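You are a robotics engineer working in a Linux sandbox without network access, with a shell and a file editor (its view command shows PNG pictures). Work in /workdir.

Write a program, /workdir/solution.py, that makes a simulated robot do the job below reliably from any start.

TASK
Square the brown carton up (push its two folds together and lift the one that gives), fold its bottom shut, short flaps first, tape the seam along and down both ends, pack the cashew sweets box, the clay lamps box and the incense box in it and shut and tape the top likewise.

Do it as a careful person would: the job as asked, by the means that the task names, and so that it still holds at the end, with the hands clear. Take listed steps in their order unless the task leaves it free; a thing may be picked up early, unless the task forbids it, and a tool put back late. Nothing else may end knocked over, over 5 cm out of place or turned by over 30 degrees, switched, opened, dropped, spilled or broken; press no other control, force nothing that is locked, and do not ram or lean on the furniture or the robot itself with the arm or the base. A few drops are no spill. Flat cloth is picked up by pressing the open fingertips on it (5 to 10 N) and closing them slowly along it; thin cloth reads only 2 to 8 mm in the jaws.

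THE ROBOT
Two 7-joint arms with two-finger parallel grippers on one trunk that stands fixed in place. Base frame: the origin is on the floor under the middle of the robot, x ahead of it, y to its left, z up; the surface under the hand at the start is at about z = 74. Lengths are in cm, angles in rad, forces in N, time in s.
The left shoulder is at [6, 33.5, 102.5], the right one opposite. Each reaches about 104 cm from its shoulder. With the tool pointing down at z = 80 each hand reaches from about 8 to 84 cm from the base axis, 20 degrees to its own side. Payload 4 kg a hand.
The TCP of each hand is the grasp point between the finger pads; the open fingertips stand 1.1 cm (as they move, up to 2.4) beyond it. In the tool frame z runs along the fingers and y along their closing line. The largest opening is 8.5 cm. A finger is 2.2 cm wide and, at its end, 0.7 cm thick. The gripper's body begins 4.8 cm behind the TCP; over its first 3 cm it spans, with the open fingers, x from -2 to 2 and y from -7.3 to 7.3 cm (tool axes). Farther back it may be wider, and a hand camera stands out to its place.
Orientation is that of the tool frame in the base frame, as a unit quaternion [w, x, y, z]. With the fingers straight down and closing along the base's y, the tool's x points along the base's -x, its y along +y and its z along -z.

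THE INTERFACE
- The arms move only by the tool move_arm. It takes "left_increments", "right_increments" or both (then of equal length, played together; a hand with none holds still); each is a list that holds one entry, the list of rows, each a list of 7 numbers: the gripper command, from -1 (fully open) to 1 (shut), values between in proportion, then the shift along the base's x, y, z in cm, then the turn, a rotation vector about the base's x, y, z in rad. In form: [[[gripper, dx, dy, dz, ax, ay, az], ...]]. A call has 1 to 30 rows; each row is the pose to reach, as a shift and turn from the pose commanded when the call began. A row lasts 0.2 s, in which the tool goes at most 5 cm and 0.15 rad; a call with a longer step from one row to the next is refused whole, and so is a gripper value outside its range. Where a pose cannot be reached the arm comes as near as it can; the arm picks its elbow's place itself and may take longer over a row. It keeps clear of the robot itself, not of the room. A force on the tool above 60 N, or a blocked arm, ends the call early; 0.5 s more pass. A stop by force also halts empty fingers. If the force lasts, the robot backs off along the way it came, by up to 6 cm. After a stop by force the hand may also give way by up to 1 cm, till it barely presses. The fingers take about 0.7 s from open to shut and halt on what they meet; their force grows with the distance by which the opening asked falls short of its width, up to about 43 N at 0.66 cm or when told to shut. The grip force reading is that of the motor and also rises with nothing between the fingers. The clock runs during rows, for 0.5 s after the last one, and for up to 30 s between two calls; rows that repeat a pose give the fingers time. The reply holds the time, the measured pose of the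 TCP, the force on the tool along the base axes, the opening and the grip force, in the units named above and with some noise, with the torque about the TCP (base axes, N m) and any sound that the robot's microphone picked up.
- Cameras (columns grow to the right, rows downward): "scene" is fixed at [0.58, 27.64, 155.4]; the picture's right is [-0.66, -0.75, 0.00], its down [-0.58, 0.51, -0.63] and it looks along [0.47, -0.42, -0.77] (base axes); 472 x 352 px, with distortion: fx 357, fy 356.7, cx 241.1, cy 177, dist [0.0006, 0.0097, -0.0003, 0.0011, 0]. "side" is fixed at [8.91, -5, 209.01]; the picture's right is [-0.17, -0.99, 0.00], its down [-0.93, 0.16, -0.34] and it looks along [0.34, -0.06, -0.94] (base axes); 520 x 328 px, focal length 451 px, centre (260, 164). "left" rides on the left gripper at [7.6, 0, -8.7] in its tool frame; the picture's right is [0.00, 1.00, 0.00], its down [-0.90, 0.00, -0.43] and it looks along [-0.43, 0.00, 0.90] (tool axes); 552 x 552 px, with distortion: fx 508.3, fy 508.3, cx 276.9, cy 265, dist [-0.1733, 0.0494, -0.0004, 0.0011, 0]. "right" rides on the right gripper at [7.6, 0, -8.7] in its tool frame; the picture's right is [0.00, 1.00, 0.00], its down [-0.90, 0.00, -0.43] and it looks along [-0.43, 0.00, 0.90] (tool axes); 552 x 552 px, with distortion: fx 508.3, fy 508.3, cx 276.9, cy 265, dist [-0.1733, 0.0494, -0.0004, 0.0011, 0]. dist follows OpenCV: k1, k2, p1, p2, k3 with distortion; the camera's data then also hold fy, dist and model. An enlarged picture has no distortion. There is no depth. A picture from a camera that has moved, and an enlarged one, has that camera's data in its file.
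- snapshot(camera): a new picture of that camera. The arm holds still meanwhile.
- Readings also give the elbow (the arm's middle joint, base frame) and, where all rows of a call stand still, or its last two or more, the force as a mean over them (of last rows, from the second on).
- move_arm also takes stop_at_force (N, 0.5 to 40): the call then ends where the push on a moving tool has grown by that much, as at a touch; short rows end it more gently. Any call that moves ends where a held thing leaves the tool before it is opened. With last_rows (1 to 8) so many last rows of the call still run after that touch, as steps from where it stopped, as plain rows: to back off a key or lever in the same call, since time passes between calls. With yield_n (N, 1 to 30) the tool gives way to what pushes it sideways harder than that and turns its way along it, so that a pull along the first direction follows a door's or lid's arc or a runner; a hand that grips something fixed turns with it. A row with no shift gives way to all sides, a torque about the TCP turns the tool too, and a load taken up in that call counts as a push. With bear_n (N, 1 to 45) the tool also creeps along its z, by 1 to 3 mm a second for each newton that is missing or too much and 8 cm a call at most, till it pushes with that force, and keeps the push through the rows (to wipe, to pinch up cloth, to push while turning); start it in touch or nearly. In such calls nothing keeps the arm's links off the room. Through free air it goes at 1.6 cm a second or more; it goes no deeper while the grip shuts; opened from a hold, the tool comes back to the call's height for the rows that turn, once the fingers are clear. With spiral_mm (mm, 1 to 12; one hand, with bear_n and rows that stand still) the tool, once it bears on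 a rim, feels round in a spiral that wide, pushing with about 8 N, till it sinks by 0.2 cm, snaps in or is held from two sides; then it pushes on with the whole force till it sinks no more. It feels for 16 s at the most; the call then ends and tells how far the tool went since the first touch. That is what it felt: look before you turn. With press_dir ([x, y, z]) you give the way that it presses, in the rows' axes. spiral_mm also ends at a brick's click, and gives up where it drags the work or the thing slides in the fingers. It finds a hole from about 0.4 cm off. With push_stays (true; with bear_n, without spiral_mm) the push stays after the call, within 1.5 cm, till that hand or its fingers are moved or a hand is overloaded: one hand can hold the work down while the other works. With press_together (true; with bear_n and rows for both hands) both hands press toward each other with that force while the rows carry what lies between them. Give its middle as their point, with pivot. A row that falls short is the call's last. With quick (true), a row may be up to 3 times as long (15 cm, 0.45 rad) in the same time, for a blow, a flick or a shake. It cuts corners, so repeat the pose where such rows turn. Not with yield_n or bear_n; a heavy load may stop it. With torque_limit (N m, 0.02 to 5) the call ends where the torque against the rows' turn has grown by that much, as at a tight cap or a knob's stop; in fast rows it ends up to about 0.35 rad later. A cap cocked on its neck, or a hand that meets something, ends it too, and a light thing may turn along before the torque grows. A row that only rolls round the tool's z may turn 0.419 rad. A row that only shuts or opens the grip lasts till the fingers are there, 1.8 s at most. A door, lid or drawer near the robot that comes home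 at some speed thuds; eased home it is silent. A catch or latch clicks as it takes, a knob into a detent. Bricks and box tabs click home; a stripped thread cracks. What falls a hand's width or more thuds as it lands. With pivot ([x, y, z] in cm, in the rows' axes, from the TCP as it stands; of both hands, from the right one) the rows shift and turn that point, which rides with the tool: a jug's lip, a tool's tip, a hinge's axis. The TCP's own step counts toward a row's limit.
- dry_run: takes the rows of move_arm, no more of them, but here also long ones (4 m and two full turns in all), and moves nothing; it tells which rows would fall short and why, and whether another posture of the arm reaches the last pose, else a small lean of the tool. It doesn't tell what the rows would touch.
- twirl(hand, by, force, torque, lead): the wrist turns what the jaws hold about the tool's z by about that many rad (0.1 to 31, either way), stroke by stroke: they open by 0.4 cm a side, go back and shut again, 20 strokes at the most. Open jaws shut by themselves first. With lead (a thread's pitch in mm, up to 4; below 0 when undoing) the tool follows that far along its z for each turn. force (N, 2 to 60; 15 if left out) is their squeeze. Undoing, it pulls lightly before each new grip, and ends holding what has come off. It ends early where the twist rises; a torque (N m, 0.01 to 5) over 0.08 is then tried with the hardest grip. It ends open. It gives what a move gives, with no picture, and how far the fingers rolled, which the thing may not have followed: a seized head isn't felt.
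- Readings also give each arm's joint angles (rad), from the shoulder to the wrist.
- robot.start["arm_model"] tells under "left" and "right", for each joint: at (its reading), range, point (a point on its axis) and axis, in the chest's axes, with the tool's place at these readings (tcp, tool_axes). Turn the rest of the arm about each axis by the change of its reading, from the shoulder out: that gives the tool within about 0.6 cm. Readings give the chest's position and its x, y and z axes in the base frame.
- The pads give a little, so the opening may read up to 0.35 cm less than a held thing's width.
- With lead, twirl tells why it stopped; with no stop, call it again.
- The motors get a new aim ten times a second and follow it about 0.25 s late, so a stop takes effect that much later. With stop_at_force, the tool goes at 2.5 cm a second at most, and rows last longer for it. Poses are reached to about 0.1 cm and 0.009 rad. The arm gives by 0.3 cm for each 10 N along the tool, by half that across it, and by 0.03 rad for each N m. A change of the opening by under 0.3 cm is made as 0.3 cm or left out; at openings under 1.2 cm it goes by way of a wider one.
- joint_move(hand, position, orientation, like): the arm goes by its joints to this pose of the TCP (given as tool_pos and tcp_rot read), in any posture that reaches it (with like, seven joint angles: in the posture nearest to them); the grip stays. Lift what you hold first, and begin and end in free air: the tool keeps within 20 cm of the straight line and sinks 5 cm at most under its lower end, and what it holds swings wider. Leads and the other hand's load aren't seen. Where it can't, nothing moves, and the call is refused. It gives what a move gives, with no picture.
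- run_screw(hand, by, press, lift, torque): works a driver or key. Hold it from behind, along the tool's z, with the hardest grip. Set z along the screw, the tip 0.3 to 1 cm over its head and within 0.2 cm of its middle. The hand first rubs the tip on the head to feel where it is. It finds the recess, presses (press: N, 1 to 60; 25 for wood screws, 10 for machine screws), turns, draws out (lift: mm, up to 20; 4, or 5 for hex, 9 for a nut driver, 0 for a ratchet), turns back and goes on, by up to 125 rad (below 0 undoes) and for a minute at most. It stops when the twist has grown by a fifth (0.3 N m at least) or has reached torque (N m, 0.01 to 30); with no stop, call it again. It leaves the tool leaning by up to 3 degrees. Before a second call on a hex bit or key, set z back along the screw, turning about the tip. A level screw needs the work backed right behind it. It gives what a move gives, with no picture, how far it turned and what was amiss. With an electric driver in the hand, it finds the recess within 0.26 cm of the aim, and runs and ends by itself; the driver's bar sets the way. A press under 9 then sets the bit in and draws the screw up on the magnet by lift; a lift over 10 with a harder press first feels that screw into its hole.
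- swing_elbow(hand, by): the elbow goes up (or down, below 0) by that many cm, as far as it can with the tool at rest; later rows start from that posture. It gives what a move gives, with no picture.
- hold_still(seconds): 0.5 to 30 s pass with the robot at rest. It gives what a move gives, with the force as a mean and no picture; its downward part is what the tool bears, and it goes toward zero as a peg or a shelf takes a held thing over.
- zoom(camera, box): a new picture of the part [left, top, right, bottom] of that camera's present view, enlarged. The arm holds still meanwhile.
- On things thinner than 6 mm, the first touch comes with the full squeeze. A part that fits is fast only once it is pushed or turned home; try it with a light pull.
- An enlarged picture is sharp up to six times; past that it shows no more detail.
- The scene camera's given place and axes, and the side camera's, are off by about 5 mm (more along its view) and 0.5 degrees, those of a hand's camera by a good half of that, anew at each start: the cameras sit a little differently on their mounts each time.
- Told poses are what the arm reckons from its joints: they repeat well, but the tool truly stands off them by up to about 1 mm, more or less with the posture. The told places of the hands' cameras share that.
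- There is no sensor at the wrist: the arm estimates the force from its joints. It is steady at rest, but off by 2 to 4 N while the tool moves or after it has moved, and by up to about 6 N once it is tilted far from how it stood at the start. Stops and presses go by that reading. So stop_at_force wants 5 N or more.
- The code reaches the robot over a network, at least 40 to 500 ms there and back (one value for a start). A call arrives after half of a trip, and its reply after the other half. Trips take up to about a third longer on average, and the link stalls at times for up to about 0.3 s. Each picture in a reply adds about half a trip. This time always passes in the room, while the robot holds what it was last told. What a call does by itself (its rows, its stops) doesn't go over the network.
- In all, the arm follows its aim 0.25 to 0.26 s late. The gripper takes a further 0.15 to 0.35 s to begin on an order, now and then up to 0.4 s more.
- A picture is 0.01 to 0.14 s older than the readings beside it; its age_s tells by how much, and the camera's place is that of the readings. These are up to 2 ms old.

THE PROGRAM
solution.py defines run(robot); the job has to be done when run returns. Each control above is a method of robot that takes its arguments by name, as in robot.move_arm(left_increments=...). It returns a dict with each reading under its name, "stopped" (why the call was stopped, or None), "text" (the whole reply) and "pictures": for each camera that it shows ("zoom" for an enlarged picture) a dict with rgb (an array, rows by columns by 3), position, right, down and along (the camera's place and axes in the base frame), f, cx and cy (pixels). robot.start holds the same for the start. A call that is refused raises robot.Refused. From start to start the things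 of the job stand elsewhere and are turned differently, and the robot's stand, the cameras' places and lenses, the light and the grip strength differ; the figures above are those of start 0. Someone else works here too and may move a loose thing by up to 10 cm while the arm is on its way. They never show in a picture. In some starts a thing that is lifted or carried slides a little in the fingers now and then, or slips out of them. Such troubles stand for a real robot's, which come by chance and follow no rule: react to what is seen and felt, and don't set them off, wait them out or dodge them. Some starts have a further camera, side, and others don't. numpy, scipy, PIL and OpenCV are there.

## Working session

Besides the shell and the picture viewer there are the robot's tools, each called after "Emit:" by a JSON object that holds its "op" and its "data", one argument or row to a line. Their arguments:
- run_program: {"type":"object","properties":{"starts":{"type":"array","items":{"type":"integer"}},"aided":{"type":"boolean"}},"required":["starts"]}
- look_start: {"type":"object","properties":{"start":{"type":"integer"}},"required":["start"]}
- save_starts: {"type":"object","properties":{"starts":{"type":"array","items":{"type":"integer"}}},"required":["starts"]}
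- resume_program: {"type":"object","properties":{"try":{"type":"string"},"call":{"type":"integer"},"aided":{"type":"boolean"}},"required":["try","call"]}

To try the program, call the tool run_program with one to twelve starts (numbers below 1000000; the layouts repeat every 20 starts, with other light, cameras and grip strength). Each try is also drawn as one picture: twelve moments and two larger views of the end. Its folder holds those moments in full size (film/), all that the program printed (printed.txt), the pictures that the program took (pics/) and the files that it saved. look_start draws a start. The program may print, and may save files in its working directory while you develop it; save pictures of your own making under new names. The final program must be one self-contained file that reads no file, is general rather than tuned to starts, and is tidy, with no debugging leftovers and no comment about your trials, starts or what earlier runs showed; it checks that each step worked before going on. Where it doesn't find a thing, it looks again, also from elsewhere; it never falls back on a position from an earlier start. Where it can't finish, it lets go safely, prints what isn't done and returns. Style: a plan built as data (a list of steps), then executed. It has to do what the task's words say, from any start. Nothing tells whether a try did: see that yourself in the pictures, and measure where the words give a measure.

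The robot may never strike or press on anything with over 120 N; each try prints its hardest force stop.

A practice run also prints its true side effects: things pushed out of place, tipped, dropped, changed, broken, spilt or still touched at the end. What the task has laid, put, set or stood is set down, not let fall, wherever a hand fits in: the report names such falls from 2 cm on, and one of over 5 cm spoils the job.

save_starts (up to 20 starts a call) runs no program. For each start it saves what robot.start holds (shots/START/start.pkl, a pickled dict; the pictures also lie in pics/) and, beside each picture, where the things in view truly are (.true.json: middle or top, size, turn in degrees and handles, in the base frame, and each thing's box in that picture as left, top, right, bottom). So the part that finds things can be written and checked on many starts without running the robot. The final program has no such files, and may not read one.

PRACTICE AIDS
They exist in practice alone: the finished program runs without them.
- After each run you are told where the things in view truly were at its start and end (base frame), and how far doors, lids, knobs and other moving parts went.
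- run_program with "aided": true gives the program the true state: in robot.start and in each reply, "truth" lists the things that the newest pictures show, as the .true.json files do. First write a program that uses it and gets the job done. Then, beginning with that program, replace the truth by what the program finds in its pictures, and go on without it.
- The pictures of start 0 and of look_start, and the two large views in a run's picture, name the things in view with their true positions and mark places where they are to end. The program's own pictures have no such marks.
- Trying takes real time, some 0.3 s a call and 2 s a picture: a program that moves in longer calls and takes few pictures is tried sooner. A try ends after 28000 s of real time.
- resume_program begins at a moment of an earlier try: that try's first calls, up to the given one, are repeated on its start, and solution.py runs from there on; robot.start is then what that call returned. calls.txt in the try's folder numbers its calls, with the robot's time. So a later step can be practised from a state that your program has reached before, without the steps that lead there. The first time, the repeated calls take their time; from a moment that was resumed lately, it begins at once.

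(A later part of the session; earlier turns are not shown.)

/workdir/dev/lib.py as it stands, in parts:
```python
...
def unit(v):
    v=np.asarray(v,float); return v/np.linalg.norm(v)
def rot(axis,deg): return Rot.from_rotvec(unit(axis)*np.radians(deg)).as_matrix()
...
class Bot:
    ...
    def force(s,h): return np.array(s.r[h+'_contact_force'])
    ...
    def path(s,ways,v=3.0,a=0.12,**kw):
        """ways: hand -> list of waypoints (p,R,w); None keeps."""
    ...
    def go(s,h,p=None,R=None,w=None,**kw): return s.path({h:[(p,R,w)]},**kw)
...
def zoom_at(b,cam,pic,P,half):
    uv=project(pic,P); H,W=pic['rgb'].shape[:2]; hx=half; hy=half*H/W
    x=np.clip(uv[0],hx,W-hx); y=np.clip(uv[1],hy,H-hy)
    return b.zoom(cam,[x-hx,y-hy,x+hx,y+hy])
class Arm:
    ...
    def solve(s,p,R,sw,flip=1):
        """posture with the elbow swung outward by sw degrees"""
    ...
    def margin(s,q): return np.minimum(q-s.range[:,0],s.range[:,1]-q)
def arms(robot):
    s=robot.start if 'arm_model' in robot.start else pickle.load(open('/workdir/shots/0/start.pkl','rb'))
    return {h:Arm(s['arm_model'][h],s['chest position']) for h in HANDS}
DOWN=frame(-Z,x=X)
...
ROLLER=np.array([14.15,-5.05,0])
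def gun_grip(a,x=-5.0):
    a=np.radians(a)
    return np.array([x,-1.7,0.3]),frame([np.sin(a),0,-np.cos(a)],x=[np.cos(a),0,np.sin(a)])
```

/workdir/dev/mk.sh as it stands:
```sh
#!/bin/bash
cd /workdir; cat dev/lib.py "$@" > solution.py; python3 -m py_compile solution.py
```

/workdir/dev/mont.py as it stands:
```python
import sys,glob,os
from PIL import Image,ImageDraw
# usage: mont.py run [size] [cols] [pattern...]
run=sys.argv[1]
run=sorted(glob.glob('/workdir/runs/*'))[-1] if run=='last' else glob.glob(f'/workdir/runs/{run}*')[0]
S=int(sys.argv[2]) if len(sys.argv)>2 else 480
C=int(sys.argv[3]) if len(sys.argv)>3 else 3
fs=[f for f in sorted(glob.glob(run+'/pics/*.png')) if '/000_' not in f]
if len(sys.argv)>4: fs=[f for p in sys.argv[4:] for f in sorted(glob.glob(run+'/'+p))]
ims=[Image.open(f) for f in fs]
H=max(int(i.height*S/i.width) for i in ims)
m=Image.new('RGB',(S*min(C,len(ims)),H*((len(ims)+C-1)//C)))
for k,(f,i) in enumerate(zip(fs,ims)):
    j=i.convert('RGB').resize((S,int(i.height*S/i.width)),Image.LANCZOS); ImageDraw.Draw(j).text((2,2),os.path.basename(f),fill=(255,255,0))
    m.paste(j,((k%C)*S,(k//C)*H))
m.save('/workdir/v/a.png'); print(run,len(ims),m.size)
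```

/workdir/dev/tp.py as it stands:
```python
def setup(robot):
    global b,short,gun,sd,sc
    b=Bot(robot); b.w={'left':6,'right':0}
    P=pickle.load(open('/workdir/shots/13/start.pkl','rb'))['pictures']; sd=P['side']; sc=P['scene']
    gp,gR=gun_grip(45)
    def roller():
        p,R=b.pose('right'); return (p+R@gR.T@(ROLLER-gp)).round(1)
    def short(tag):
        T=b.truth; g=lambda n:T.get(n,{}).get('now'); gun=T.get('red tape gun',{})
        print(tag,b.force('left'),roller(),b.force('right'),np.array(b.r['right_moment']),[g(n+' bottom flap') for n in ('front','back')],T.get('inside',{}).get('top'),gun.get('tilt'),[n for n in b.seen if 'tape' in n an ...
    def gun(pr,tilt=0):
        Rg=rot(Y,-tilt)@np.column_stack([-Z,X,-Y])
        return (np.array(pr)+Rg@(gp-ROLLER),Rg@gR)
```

Emit:
{"op": "resume_program", "data": {
  "try": "022_start13",
  "call": 104,
  "aided": true
}}

```text
start 13: the program ran to its end; ended at 449 s after 15 calls; force stops 0; side effects: gift carton back bottom is still touched; gift carton front bottom is still touched; gift tape gun is still touched; picture: runs/023_start13/film.png
truly, at the start (base frame, cm): brown carton middle [46.5, -6.5, 74.2], turned -90.0 degrees; cashew sweets box middle [35.6, 21.0, 75.7], turned 167.0 degrees; brown carton inside top [42.0, -6.5, 82.8], turned -90.0 degrees; clay lamps box middle [47.0, 25.9, 75.9], turned 86.0 degrees; incense box middle [65.8, 23.6, 75.2], turned -157.0 degrees; brown carton back wall middle [46.5, -23.5, 75.2], turned to 178.0 degrees (shut 90.0, open 0.0); brown carton left wall middle [46.5, -3.0, 74.9], turned to 2.0 degrees (shut 90.0, open 0.0); brown carton back bottom flap middle [37.1, -23.5, 75.2], turned to 0.0 degrees (shut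 90.0, open 0.0); brown carton front bottom flap middle [37.1, -6.5, 74.2], turned to 0.0 degrees (shut 90.0, open 0.0); brown carton left bottom flap middle [37.5, -3.0, 74.9], turned to 0.0 degrees (shut 90.0, open 0.0); brown carton back top flap middle [55.9, -23.5, 75.2], turned to 0.0 degrees (shut 90.0, open 0.0); brown carton front top flap middle [55.9, -6.5, 74.2], turned to 0.0 degrees (shut 90.0, open 0.0); brown carton left top flap middle [55.5, -3.0, 74.9], turned to 0.0 degrees (shut 90.0, open 0.0)
truly, at the end (base frame, cm): brown carton middle [44.6, -19.0, 87.6], turned 1.0 degrees; cashew sweets box middle [35.6, 21.0, 75.7], turned 167.0 degrees; brown carton inside top [44.5, -10.3, 92.1], turned 1.0 degrees; clay lamps box middle [46.9, 26.9, 75.9], turned 86.0 degrees; incense box middle [65.8, 23.6, 75.2], turned -157.0 degrees; brown carton left bottom flap middle [36.9, -10.5, 92.1], turned to 93.4 degrees (shut 90.0, open 0.0); red tape gun middle [53.1, -10.1, 108.2], turned 8.0 degrees; brown carton left wall middle [32.6, -10.4, 87.6], turned to 87.8 degrees (shut 90.0, open 0.0); brown carton front bottom flap middle [44.5, -14.7, 92.7], turned to 90.4 degrees (shut 90.0, open 0.0); brown carton back bottom flap middle [45.1, -5.9, 92.7], turned to 90.3 degrees (shut 90.0, open 0.0); brown carton back wall middle [45.0, -1.6, 87.6], turned to 92.2 degrees (shut 90.0, open 0.0); brown carton left top flap middle [32.6, -10.4, 78.6], turned to -0.0 degrees (shut 90.0, open 0.0); brown carton right bottom flap middle [52.7, -10.1, 92.1], turned to 93.0 degrees (shut 90.0, open 0.0); brown carton back top flap middle [45.0, -1.6, 78.3], turned to -0.4 degrees (shut 90.0, open 0.0); brown carton right wall middle [57.0, -10.2, 87.6], turned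 to 87.8 degrees (shut 90.0, open 0.0)
truly, parts that move: brown carton back wall turns from 90 (shut) to 0 (open) degrees: 178 at the start, 92.2 to 178 on the way, 92.2 at the end; brown carton left wall turns from 90 (shut) to 0 (open) degrees: 2 at the start, 2 to 87.8 on the way, 87.8 at the end; brown carton back bottom flap turns from 90 (shut) to 0 (open) degrees: 0 at the start, 0 to 90.3 on the way, 90.3 at the end; brown carton front bottom flap turns from 90 (shut) to 0 (open) degrees: 0 at the start, 0 to 90.4 on the way, 90.4 at the end; brown carton left bottom flap turns from 90 (shut) to 0 (open) degrees: 0 at the start, 0 to 93.4 on the way, 93.4 at the end; brown carton back top flap turns from 90 (shut) to 0 (open) degrees: 0 at the start, -0.4 to 1 on the way, -0.4 at the end; brown carton front top flap turns from 90 (shut) to 0 (open) degrees: 0 at the start, 0 to 2.1 on the way, 2.1 at the end; brown carton left top flap turns from 90 (shut) to 0 (open) degrees: 0 at the start, 0 to 0 on the way, -0 at the end
x58.8 [ 2.4  1.6 18.3] [ 58.9 -10.2  87.5] [ 2.4  2.6 -5.7] [-0.21  0.37  0.25] [90.3, 90.3] [44.5, -10.3, 92.1] 90 []
x58.3 [ 2.4  1.3 17.8] [ 58.4 -10.2  87.6] [ 2.2  0.6 -6. ] [0.08 0.26 0.24] [90.3, 90.3] [44.5, -10.3, 92.1] 90 []
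x57.9 [ 2.4  1.6 17.8] [ 58.3 -10.2  87.5] [ 4.3  0.1 -5.3] [-0.04 -0.2   0.21] [90.3, 90.3] [44.5, -10.3, 92.1] 90 []
x57.5 [ 2.3  1.5 17.8] [ 58.1 -10.2  87.5] [ 6.   0.5 -6.3] [ 0.1  -0.37  0.23] [90.3, 90.3] [44.5, -10.3, 92.1] 90 []
   ! 432.6 ['heard: rip']
z90 [ 2.   1.9 18. ] [ 58.1 -10.2  90. ] [ 4.7  0.6 -6.2] [ 0.02 -0.52  0.09] [90.3, 90.3] [44.5, -10.3, 92.1] 90 []
   ! 434.8 ['heard: rip']
z92.3 [ 2.3  1.7 17.9] [ 58.1 -10.1  92.3] [ 3.7  1.6 -5. ] [-0.18 -0.55  0.03] [90.3, 90.3] [44.5, -10.3, 92.1] 90 []
   ! 438.1 ['heard: rip']
edge [ 2.7  1.2 18.2] [ 56.  -10.1  94.1] [3.  2.2 1.6] [0.05 0.17 0.21] [90.4, 90.3] [44.5, -10.3, 92.1] 90 []
   ! 440.2 ['heard: rip']
x54 [ 2.9  0.9 18.1] [ 54.  -10.1  94.1] [2.  2.3 1.6] [-0.15  0.29  0.16] [90.4, 90.3] [44.5, -10.3, 92.1] 90 []
   ! 442.2 ['heard: rip']
x52 [ 2.8  1.  18. ] [ 52.  -10.1  94.1] [2.5 1.1 1.6] [0.09 0.34 0.22] [90.4, 90.3] [44.5, -10.3, 92.1] 90 []
   ! 444.2 ['heard: rip']
x50 [ 2.8  1.1 18. ] [ 50.  -10.1  94.1] [2.9 1.  1.6] [0.08 0.33 0.22] [90.4, 90.3] [44.5, -10.3, 92.1] 90 []
   ! 446.3 ['heard: rip']
x48 [ 2.8  1.1 18.1] [ 48.  -10.2  94.1] [2.4 2.5 2.9] [-0.22  0.28  0.18] [90.4, 90.3] [44.5, -10.3, 92.1] 90 []
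```

```bash
cd /workdir && python3 dev/mont.py last 620 2; tail -5 runs/023_start13/calls.txt
```

```text
/workdir/runs/023_start13 4 (1240, 1240)
115 444.2 s move_arm
116 446.3 s move_arm
117 446.8 s zoom
118 447.5 s snapshot
119 448.2 s snapshot
```

View /workdir/v/a.png

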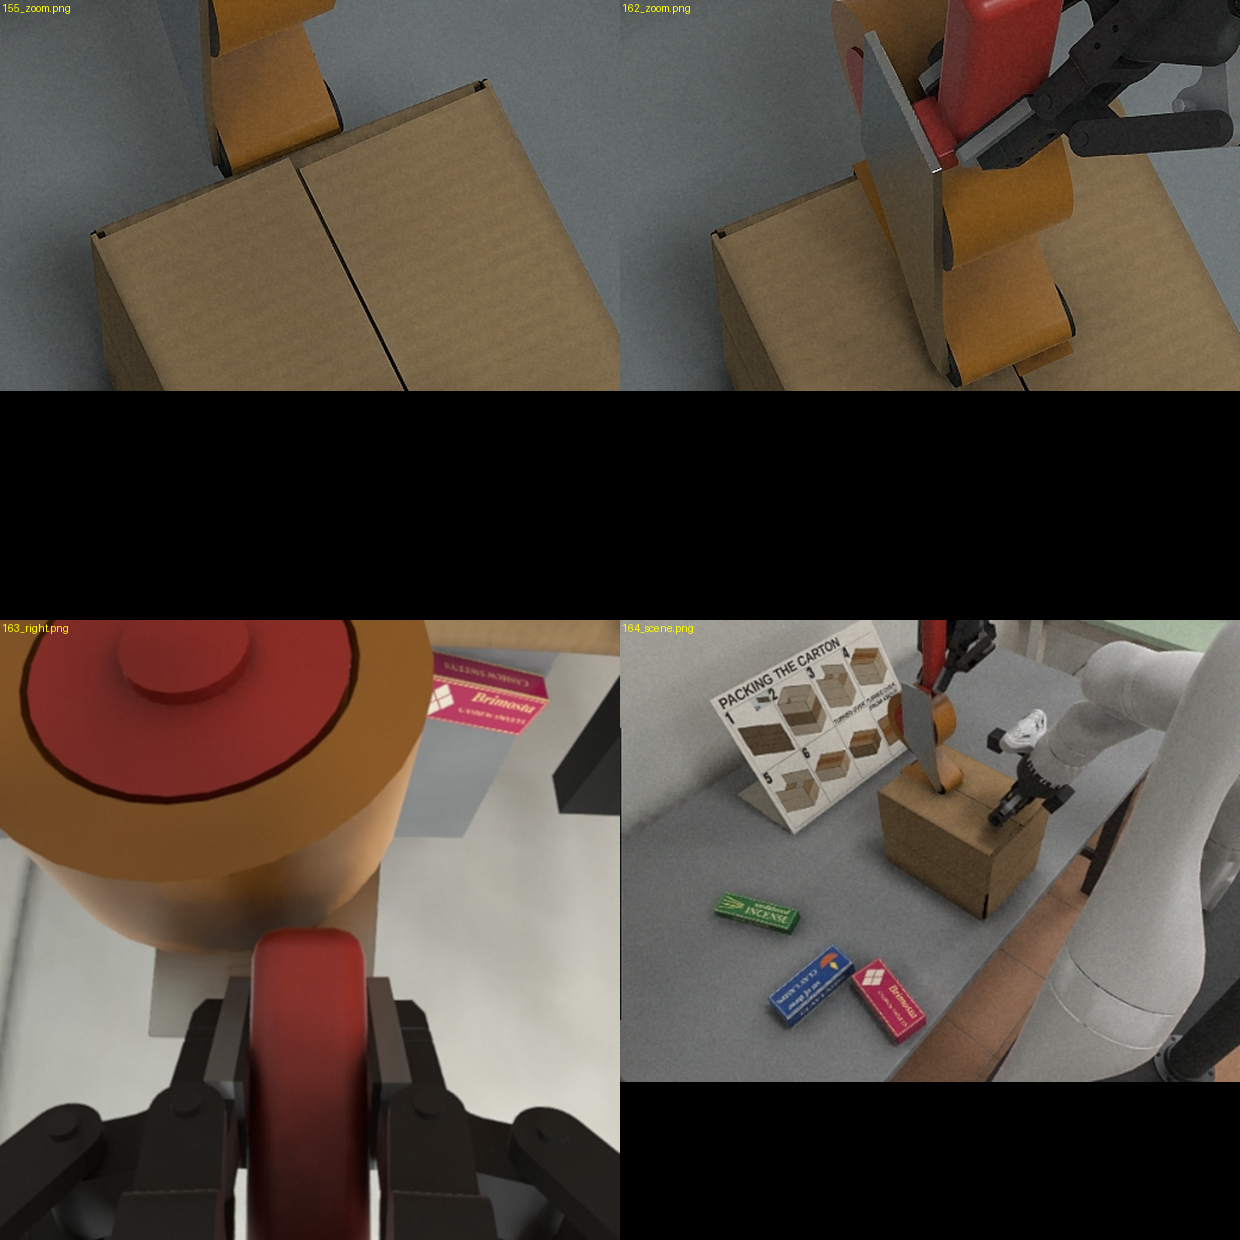

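```bash
cd /workdir && cat >> dev/lib.py <<'E'
CAMP=np.array([7.6,0,-8.7]); CAMR=np.column_stack([[0,1,0],unit([-.9,0,-.43]),unit([-.43,0,.9])])
def viewpose(eye,target,up=Z):
    al=unit(np.asarray(target,float)-eye); ri=unit(np.cross(al,up)); dn=np.cross(al,ri)
    R=np.column_stack([ri,dn,al])@CAMR.T
    return np.asarray(eye,float)-R@CAMP,R
E
cat > dev/e11.py <<'E'
def run(robot):
    setup(robot); y=-10.1
    b.go('left',b.cmd['left'][0]+6*Z,v=1); short('left up')
    R=rot(X,-45)@DOWN
    L=lambda z:(np.array([42,-3.5,z])-2.4*R[:,2]+0.45*Z,R,0)
    b.path({'left':[L(98),L(93.5)]}); b.path({'left':[L(92.3)]},v=0.4); short('left on')
    for z in (95,96,97.5,99,101):
        b.path({'right':[gun([48,y,z])]},v=0.4); short(f'z{z}')
    zoom_at(b,'scene',sc,[49,-10,96],55)
    for x in (46,44):
        b.path({'right':[gun([x,y,101])]},v=0.4); short(f'x{x}')
    zoom_at(b,'scene',sc,[49,-10,96],55); zoom_at(b,'side',sd,[50,-10,93],55)
E
dev/mk.sh dev/tp.py dev/e11.py
```

```text
(no output)
```

Emit:
{"op": "resume_program", "data": {
  "try": "023_start13",
  "call": 116,
  "aided": true
}}

```text
start 13: the program ran to its end; ended at 468 s after 13 calls; force stops 0; side effects: gift carton back bottom is still touched; gift tape gun is still touched; picture: runs/024_start13/film.png
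truly, at the start (base frame, cm): brown carton middle [46.5, -6.5, 74.2], turned -90.0 degrees; cashew sweets box middle [35.6, 21.0, 75.7], turned 167.0 degrees; brown carton inside top [42.0, -6.5, 82.8], turned -90.0 degrees; clay lamps box middle [47.0, 25.9, 75.9], turned 86.0 degrees; incense box middle [65.8, 23.6, 75.2], turned -157.0 degrees; brown carton back wall middle [46.5, -23.5, 75.2], turned to 178.0 degrees (shut 90.0, open 0.0); brown carton left wall middle [46.5, -3.0, 74.9], turned to 2.0 degrees (shut 90.0, open 0.0); brown carton back bottom flap middle [37.1, -23.5, 75.2], turned to 0.0 degrees (shut 90.0, open 0.0); brown carton front bottom flap middle [37.1, -6.5, 74.2], turned to 0.0 degrees (shut 90.0, open 0.0); brown carton left bottom flap middle [37.5, -3.0, 74.9], turned to 0.0 degrees (shut 90.0, open 0.0); brown carton back top flap middle [55.9, -23.5, 75.2], turned to 0.0 degrees (shut 90.0, open 0.0); brown carton front top flap middle [55.9, -6.5, 74.2], turned to 0.0 degrees (shut 90.0, open 0.0); brown carton left top flap middle [55.5, -3.0, 74.9], turned to 0.0 degrees (shut 90.0, open 0.0)
truly, at the end (base frame, cm): brown carton middle [44.6, -18.9, 87.6], turned 1.0 degrees; cashew sweets box middle [35.6, 21.0, 75.7], turned 167.0 degrees; brown carton inside top [44.5, -10.3, 92.1], turned 1.0 degrees; clay lamps box middle [46.9, 26.9, 75.9], turned 86.0 degrees; incense box middle [65.8, 23.6, 75.2], turned -157.0 degrees; brown carton back bottom flap middle [45.1, -5.9, 92.7], turned to 90.3 degrees (shut 90.0, open 0.0); red tape gun middle [49.2, -10.0, 115.2], turned 17.0 degrees; brown carton back wall middle [45.0, -1.6, 87.6], turned to 92.2 degrees (shut 90.0, open 0.0); brown carton left bottom flap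 middle [36.9, -10.5, 92.1], turned to 93.4 degrees (shut 90.0, open 0.0); brown carton front bottom flap middle [44.5, -14.6, 92.7], turned to 90.3 degrees (shut 90.0, open 0.0); brown carton right bottom flap middle [52.7, -10.0, 92.1], turned to 93.0 degrees (shut 90.0, open 0.0); brown carton left wall middle [32.6, -10.4, 87.6], turned to 87.8 degrees (shut 90.0, open 0.0); brown carton back top flap middle [45.0, -1.6, 78.3], turned to -0.1 degrees (shut 90.0, open 0.0); brown carton right wall middle [57.0, -10.1, 87.6], turned to 87.8 degrees (shut 90.0, open 0.0); brown carton left top flap middle [32.6, -10.4, 78.7], turned to -0.0 degrees (shut 90.0, open 0.0); brown carton right top flap middle [57.0, -10.1, 78.7], turned to -0.0 degrees (shut 90.0, open 0.0)
truly, parts that move: brown carton back wall turns from 90 (shut) to 0 (open) degrees: 178 at the start, 92.2 to 178 on the way, 92.2 at the end; brown carton left wall turns from 90 (shut) to 0 (open) degrees: 2 at the start, 2 to 87.8 on the way, 87.8 at the end; brown carton back bottom flap turns from 90 (shut) to 0 (open) degrees: 0 at the start, 0 to 90.3 on the way, 90.3 at the end; brown carton front bottom flap turns from 90 (shut) to 0 (open) degrees: 0 at the start, 0 to 90.4 on the way, 90.3 at the end; brown carton left bottom flap turns from 90 (shut) to 0 (open) degrees: 0 at the start, 0 to 93.4 on the way, 93.4 at the end; brown carton back top flap turns from 90 (shut) to 0 (open) degrees: 0 at the start, -0.4 to 0.5 on the way, -0.1 at the end; brown carton front top flap turns from 90 (shut) to 0 (open) degrees: 0 at the start, 0 to 0 on the way, 0 at the end; brown carton left top flap turns from 90 (shut) to 0 (open) degrees: 0 at the start, 0 to 0 on the way, -0 at the end
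   ! 448.3 ['stopped in row 4 (left hand): the held thing left the tool; the commanded pose is now the measured one']
left up [ 1.9  0.9 -0.4] [ 47.7 -10.1  94.1] [ 1.3  2.5 -2.9] [-0.29  0.19  0.27] [90.4, 90.3] [44.5, -10.2, 92.1] 90 []
left on [ 2.2 -0.4 11.5] [ 47.9 -10.1  94.1] [ 0.9  2.7 -4. ] [-0.29  0.09  0.15] [90.3, 90.3] [44.5, -10.3, 92.1] 90 []
z95 [ 2.2 -0.4 11.2] [ 48.2 -10.   94.9] [ 0.2  1.9 -4.9] [-0.31  0.14  0.  ] [90.3, 90.3] [44.5, -10.3, 92.1] 90 []
z96 [ 1.9 -0.6 11.5] [ 48.2 -10.   96. ] [ 1.6  1.5 -5.2] [-0.21  0.34  0.16] [90.3, 90.3] [44.5, -10.3, 92.1] 90 []
z97.5 [ 2.  -0.5 11.7] [ 48.3 -10.   97.5] [-0.1  3.  -5.1] [-0.23  0.13  0.04] [90.3, 90.3] [44.5, -10.3, 92.1] 90 []
z99 [ 2.2 -0.4 11.6] [ 48.2 -10.1  98.9] [ 0.2  3.  -5.2] [-0.19  0.11  0.11] [90.3, 90.3] [44.5, -10.3, 92.1] 90 []
z101 [ 2.2 -0.2 11.7] [ 48.3 -10.1 101.1] [ 0.5  2.7 -5.5] [-0.27  0.11  0.04] [90.3, 90.3] [44.5, -10.3, 92.1] 90 []
x46 [ 2.  -0.2 11.6] [ 46.3 -10.  101. ] [ 2.7  3.1 -3.5] [-0.39  0.39  0.35] [90.3, 90.3] [44.5, -10.3, 92.1] 90 []
x44 [ 2.2 -0.4 11.4] [ 44.2 -10.  101. ] [ 3.1  2.6 -4. ] [-0.31  0.38  0.33] [90.3, 90.3] [44.5, -10.3, 92.1] 90 []
```

```bash
cd /workdir && python3 dev/mont.py last 520 3
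```

```text
/workdir/runs/024_start13 3 (1560, 386)
```

View /workdir/v/a.png

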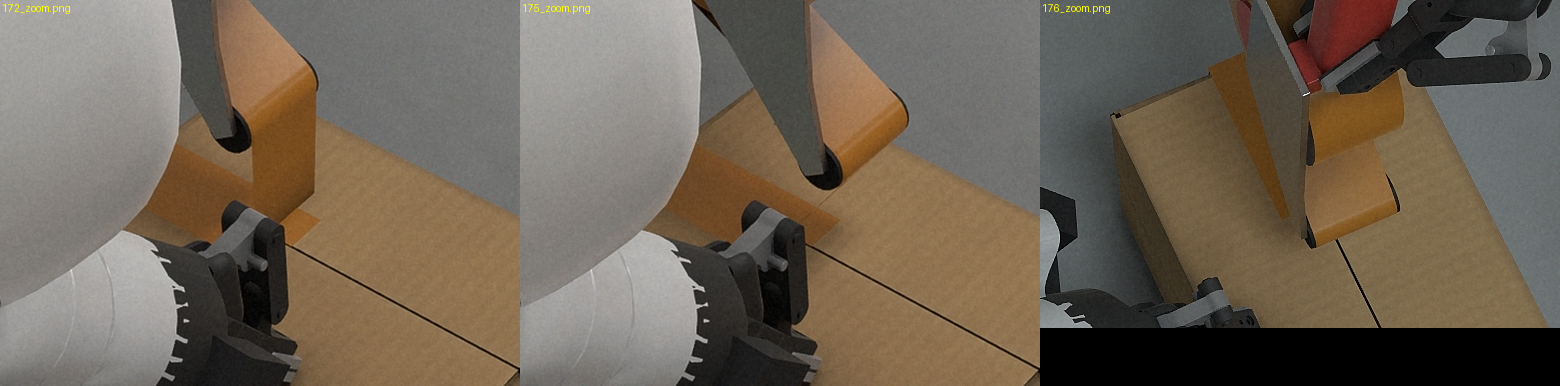

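```bash
cd /workdir && cat > dev/e11.py <<'E'
def run(robot):
    setup(robot); y=-10.2
    b.go('left',b.cmd['left'][0]+6*Z,w=8.5,v=1); short('left up')
    R=rot(X,-45)@DOWN
    L=lambda x,z:(np.array([x,-3.5,z])-2.4*R[:,2]+0.45*Z,R,0)
    b.path({'left':[L(40,98),L(45,97),L(45,93.5)]}); b.path({'left':[L(45,92.2)]},v=0.4); short('left on')
    for x in (40,33):
        b.path({'right':[gun([x,y,93.6])]},v=0.6); short(f'x{x}')
    for x,z in ((32,93.5),(31.4,93),(31.2,92.3),(31.2,91.7),(31.2,91),(31.2,90.5),(31.2,90)):
        b.path({'right':[gun([x,y,z])]},v=0.3); short(f'x{x} {z}')
        if b.force('right')[2]>8: break
    zoom_at(b,'scene',sc,[33,-10,92],55); zoom_at(b,'side',sd,[33,-10,92],45)
E
dev/mk.sh dev/tp.py dev/e11.py
```

```text
(no output)
```

Emit:
{"op": "resume_program", "data": {
  "try": "023_start13",
  "call": 116,
  "aided": true
}}

```text
start 13: the program ran to its end; ended at 471 s after 12 calls; force stops 0; side effects: gift carton back bottom is still touched; gift tape gun is still touched; picture: runs/025_start13/film.png
truly, at the start (base frame, cm): brown carton middle [46.5, -6.5, 74.2], turned -90.0 degrees; cashew sweets box middle [35.6, 21.0, 75.7], turned 167.0 degrees; brown carton inside top [42.0, -6.5, 82.8], turned -90.0 degrees; clay lamps box middle [47.0, 25.9, 75.9], turned 86.0 degrees; incense box middle [65.8, 23.6, 75.2], turned -157.0 degrees; brown carton back wall middle [46.5, -23.5, 75.2], turned to 178.0 degrees (shut 90.0, open 0.0); brown carton left wall middle [46.5, -3.0, 74.9], turned to 2.0 degrees (shut 90.0, open 0.0); brown carton back bottom flap middle [37.1, -23.5, 75.2], turned to 0.0 degrees (shut 90.0, open 0.0); brown carton front bottom flap middle [37.1, -6.5, 74.2],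 turned to 0.0 degrees (shut 90.0, open 0.0); brown carton left bottom flap middle [37.5, -3.0, 74.9], turned to 0.0 degrees (shut 90.0, open 0.0); brown carton back top flap middle [55.9, -23.5, 75.2], turned to 0.0 degrees (shut 90.0, open 0.0); brown carton front top flap middle [55.9, -6.5, 74.2], turned to 0.0 degrees (shut 90.0, open 0.0); brown carton left top flap middle [55.5, -3.0, 74.9], turned to 0.0 degrees (shut 90.0, open 0.0)
truly, at the end (base frame, cm): brown carton middle [44.6, -19.0, 87.6], turned 1.0 degrees; cashew sweets box middle [35.6, 21.0, 75.7], turned 167.0 degrees; brown carton inside top [44.5, -10.4, 92.1], turned 1.0 degrees; clay lamps box middle [46.9, 26.9, 75.9], turned 86.0 degrees; incense box middle [65.8, 23.6, 75.2], turned -157.0 degrees; brown carton back bottom flap middle [45.1, -6.0, 92.7], turned to 90.4 degrees (shut 90.0, open 0.0); brown carton back wall middle [45.0, -1.7, 87.6], turned to 92.2 degrees (shut 90.0, open 0.0); red tape gun middle [36.3, -10.3, 105.9], turned -159.0 degrees; brown carton left bottom flap middle [36.9, -10.6, 92.1], turned to 93.4 degrees (shut 90.0, open 0.0); brown carton front bottom flap middle [44.5, -14.7, 92.7], turned to 90.3 degrees (shut 90.0, open 0.0); brown carton back top flap middle [45.0, -1.6, 78.3], turned to -0.8 degrees (shut 90.0, open 0.0); brown carton left wall middle [32.6, -10.5, 87.6], turned to 87.8 degrees (shut 90.0, open 0.0); brown carton right top flap middle [57.0, -10.3, 78.6], turned to -0.0 degrees (shut 90.0, open 0.0); brown carton left top flap middle [32.6, -10.5, 78.6], turned to -0.0 degrees (shut 90.0, open 0.0); carton leaflet middle [85.9, -15.0, 87.3], turned -90.0 degrees
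truly, parts that move: brown carton back wall turns from 90 (shut) to 0 (open) degrees: 178 at the start, 92.2 to 178 on the way, 92.2 at the end; brown carton left wall turns from 90 (shut) to 0 (open) degrees: 2 at the start, 2 to 87.8 on the way, 87.8 at the end; brown carton back bottom flap turns from 90 (shut) to 0 (open) degrees: 0 at the start, 0 to 90.4 on the way, 90.4 at the end; brown carton front bottom flap turns from 90 (shut) to 0 (open) degrees: 0 at the start, 0 to 90.4 on the way, 90.3 at the end; brown carton left bottom flap turns from 90 (shut) to 0 (open) degrees: 0 at the start, 0 to 93.4 on the way, 93.4 at the end; brown carton back top flap turns from 90 (shut) to 0 (open) degrees: 0 at the start, -1.5 to 0 on the way, -0.8 at the end; brown carton front top flap turns from 90 (shut) to 0 (open) degrees: 0 at the start, 0 to 0 on the way, 0 at the end; brown carton left top flap turns from 90 (shut) to 0 (open) degrees: 0 at the start, 0 to 0 on the way, -0 at the end
left up [3.2 0.4 0. ] [ 47.9 -10.1  94.1] [2.2 2.5 3.5] [-0.25  0.31  0.2 ] [90.4, 90.3] [44.5, -10.3, 92.1] 90 []
left on [-0.9  2.7 31.9] [ 47.9 -10.2  94.1] [1.9 1.6 3. ] [-0.26  0.28  0.2 ] [90.3, 90.3] [44.5, -10.4, 92.1] 90 []
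   ! 457.9 ['heard: rip, rip']
x40 [-0.6  2.3 32. ] [ 40. -10.  94.] [2.8 2.8 9.9] [-0.06  0.37  0.23] [90.3, 90.3] [44.5, -10.4, 92.1] 90 []
   ! 461.2 ['heard: rip, rip']
x33 [-0.5  1.5 31.6] [ 32.9 -10.1  94. ] [ 3.8  3.1 12.4] [-0.24  0.49  0.25] [90.3, 90.3] [44.5, -10.5, 92.1] 89 []
x32 93.5 [-0.4  1.6 32. ] [ 31.8 -10.2  93.2] [ 1.   2.3 -5.1] [-0.16  0.39  0.19] [90.3, 90.3] [44.5, -10.5, 92.1] 89 []
x31.4 93 [-0.7  1.7 32.3] [ 31.4 -10.3  92.6] [ 1.6  2.9 -3.6] [-0.35  0.32  0.23] [90.3, 90.3] [44.5, -10.5, 92.1] 89 []
x31.2 92.3 [-0.6  1.6 32.1] [ 31.2 -10.3  91.9] [ 1.1  1.9 -3.6] [-0.29  0.17  0.22] [90.3, 90.3] [44.5, -10.5, 92.1] 89 []
   ! 467.7 ['heard: snap']
x31.2 91.7 [-0.5  2.5 32.5] [ 31.2 -10.2  91.8] [-0.6 -0.2  6.4] [-0.17  0.28  0.12] [90.3, 90.3] [44.5, -10.4, 92.1] 89 []
x31.2 91 [-0.6  3.4 32.4] [ 31.3 -10.2  91.7] [-1.5 -1.6 18.2] [-0.1   0.52  0.05] [90.3, 90.3] [44.5, -10.4, 92.1] 90 []
```

```bash
cd /workdir && python3 dev/mont.py last 620 3; tail -14 runs/025_start13/calls.txt
```

```text
/workdir/runs/025_start13 2 (1240, 461)
115 444.2 s move_arm
116 446.3 s move_arm
117 448.5 s move_arm
118 452.2 s move_arm
119 453.9 s move_arm
120 457.9 s move_arm
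121 461.2 s move_arm
122 463.1 s move_arm
123 464.6 s move_arm
124 466.3 s move_arm
125 467.7 s move_arm
126 469.4 s move_arm
127 469.9 s zoom
128 470.6 s zoom
```

View /workdir/v/a.png

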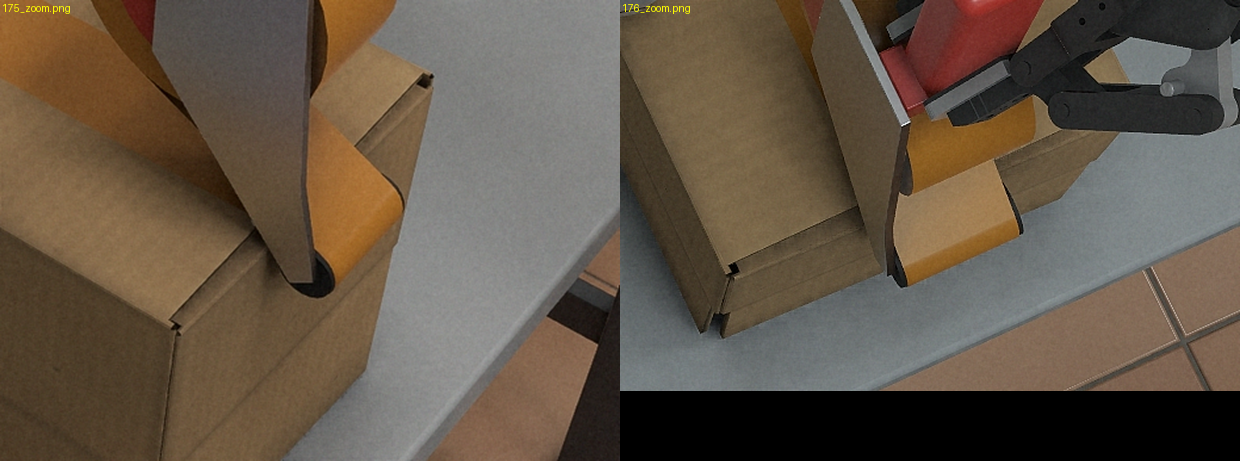

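```bash
cd /workdir && cat > dev/k2.py <<'E'
exec(open('dev/lib.py').read())
class R_: start={}
A=arms(R_)['right']
S=A.pts[1]
def score(a,gx,cx,cy,yaw,t0=0,verbose=False):
    gp,gR=gun_grip(a,gx); d=rot(Z,yaw)@X; n=np.cross(Z,d); best=9; why=''
    for top in (84.4,92.8):
        for k,(s,z,t) in enumerate(((-13.4,-5,t0),(-13,1,t0+10),(0,1.2,25),(13,1,50),(13.4,-5,50))):
            Rg=rot(n,t)@np.column_stack([-Z,-d,n])
            p=np.array([cx,cy,top+z])+s*d+Rg@(gp-ROLLER); R=Rg@gR
            W=p-30.95*R[:,2]
            m=-1;w='reach'
            for sw in (-15,0,15,30,45):
                q=A.solve(p,R,sw)
                if q is None: continue
                mm=A.margin(q); mm[3]=min(2.53-q[3],(q[3]-0.35)/2); mm=np.r_[mm,(np.hypot(W[0],W[1])-14)/20]
                if mm.min()>m: m=mm.min(); w=f'j{mm.argmin()+1}'; qq=q
            if verbose and m>-1: print(top,k,W,qq,round(m,2),w)
            if m<best: best=m; why=f'{w}@{k}'
    return best,why
if __name__=='__main__':
  for a,gx in ((45,-5),(30,-4.5),(15,-4),(0,-4),(85,-11),(135,-5)):
    for cx in (38,44,50,56):
        res=[(score(a,gx,cx,cy,yaw),cy,yaw) for cy in range(-30,11,10) for yaw in range(0,360,15)]
        res.sort(key=lambda r:-r[0][0])
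        print(a,cx,' | '.join(f'{r[0][0]:.2f} {r[0][1]} y{r[1]} d{r[2]}' for r in res[:5]))
E
time python3 dev/k2.py
```

```text
45 38 0.28 j6@0 y-20 d225 | 0.27 j6@3 y-30 d210 | 0.17 j4@4 y-30 d195 | 0.16 j4@4 y-10 d225 | 0.13 j4@4 y-20 d210
45 44 0.24 j8@2 y10 d135 | 0.18 j8@2 y0 d120 | 0.17 j4@0 y-20 d210 | 0.17 j4@4 y-30 d195 | 0.15 j4@0 y-20 d105
45 50 0.42 j4@3 y10 d135 | 0.39 j4@3 y0 d120 | 0.30 j4@0 y-20 d105 | 0.26 j4@0 y-10 d105 | 0.23 j4@0 y-30 d90
45 56 0.46 j4@0 y-20 d105 | 0.42 j4@3 y10 d135 | 0.40 j8@3 y-10 d120 | 0.37 j4@0 y-30 d90 | 0.37 j4@3 y0 d120
30 38 0.26 j4@4 y-30 d195 | 0.24 j4@4 y-20 d210 | 0.23 j6@0 y-20 d225 | 0.21 j4@0 y-10 d225 | 0.19 j6@3 y-30 d210
30 44 0.25 j4@0 y-30 d195 | 0.17 j4@0 y-20 d210 | 0.14 j8@2 y10 d135 | 0.11 j8@2 y10 d120 | 0.09 j4@4 y-10 d210
30 50 0.33 j4@0 y10 d120 | 0.23 j4@0 y0 d120 | 0.18 j8@3 y10 d135 | 0.09 j4@4 y-20 d195 | 0.09 j4@0 y0 d105
30 56 0.42 j4@0 y0 d120 | 0.33 j4@3 y10 d120 | 0.30 j8@3 y10 d135 | 0.25 j4@0 y0 d105 | 0.23 j4@2 y-20 d105
15 38 0.34 j4@3 y-20 d210 | 0.31 j6@3 y-30 d195 | 0.22 j4@0 y-10 d225 | 0.15 j6@3 y-20 d225 | 0.11 j4@0 y0 d225
15 44 0.26 j4@0 y-30 d195 | 0.18 j4@0 y-20 d210 | 0.18 j4@0 y-10 d210 | 0.14 j4@3 y-20 d195 | 0.11 j4@3 y-30 d180
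15 50 0.18 j4@4 y-30 d180 | 0.15 j5@0 y10 d120 | 0.13 j4@0 y-20 d195 | 0.11 j4@0 y10 d105 | 0.06 j4@4 y-10 d195
15 56 0.23 j4@3 y10 d105 | 0.23 j8@3 y0 d120 | 0.15 j5@0 y10 d120 | 0.13 j8@4 y10 d135 | 0.10 j4@0 y0 d105
0 38 0.30 j6@3 y-20 d210 | 0.25 j6@3 y-30 d195 | 0.23 j4@0 y-10 d225 | 0.20 j4@4 y-10 d210 | 0.14 j4@4 y-30 d180
0 44 0.25 j6@0 y-30 d195 | 0.25 j4@4 y-20 d195 | 0.21 j4@4 y-30 d15 | 0.20 j4@4 y-30 d180 | 0.19 j4@0 y-10 d210
0 50 0.25 j4@0 y-30 d180 | 0.19 j4@0 y-10 d195 | 0.15 j4@0 y-20 d195 | 0.13 j4@4 y0 d195 | 0.12 j4@4 y10 d90
0 56 0.22 j4@0 y10 d105 | 0.17 j8@4 y0 d120 | 0.16 j4@0 y-20 d180 | 0.13 j8@4 y0 d135 | 0.11 j4@4 y10 d180
85 38 0.34 j6@3 y-30 d225 | 0.30 j6@0 y-20 d240 | 0.29 j6@3 y-20 d255 | 0.24 j6@3 y-30 d240 | 0.23 j6@0 y-10 d270
85 44 0.26 j6@0 y-30 d240 | 0.22 j4@0 y-30 d225 | 0.22 j6@0 y-20 d255 | 0.21 j6@3 y-30 d120 | 0.19 j4@0 y-30 d210
85 50 0.23 j7@2 y-30 d120 | 0.16 j7@2 y-20 d135 | 0.13 j6@3 y-10 d135 | 0.09 j4@0 y-30 d240 | 0.06 j6@3 y-30 d255
85 56 0.10 j4@0 y-30 d120 | 0.07 j6@3 y-20 d120 | -0.03 j6@3 y-30 d105 | -0.04 j4@0 y-20 d135 | -1.00 reach@2 y-30 d0
135 38 0.12 j8@1 y10 d300 | 0.12 j8@0 y0 d330 | 0.10 j4@0 y-10 d315 | 0.09 j4@2 y-20 d285 | 0.08 j4@0 y0 d345
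135 44 0.39 j8@0 y10 d300 | 0.24 j4@4 y0 d285 | 0.24 j8@0 y10 d330 | 0.24 j4@3 y0 d330 | 0.21 j4@2 y-20 d285
135 50 0.52 j4@0 y10 d300 | 0.46 j8@0 y0 d300 | 0.42 j4@4 y0 d285 | 0.40 j4@0 y-10 d300 | 0.39 j4@3 y10 d315
135 56 0.51 j4@0 y0 d285 | 0.50 j4@2 y-10 d285 | 0.49 j4@3 y0 d300 | 0.48 j4@0 y-20 d285 | 0.48 j4@0 y10 d300
real	0m25.097s
user	0m24.775s
sys	0m0.100s
```

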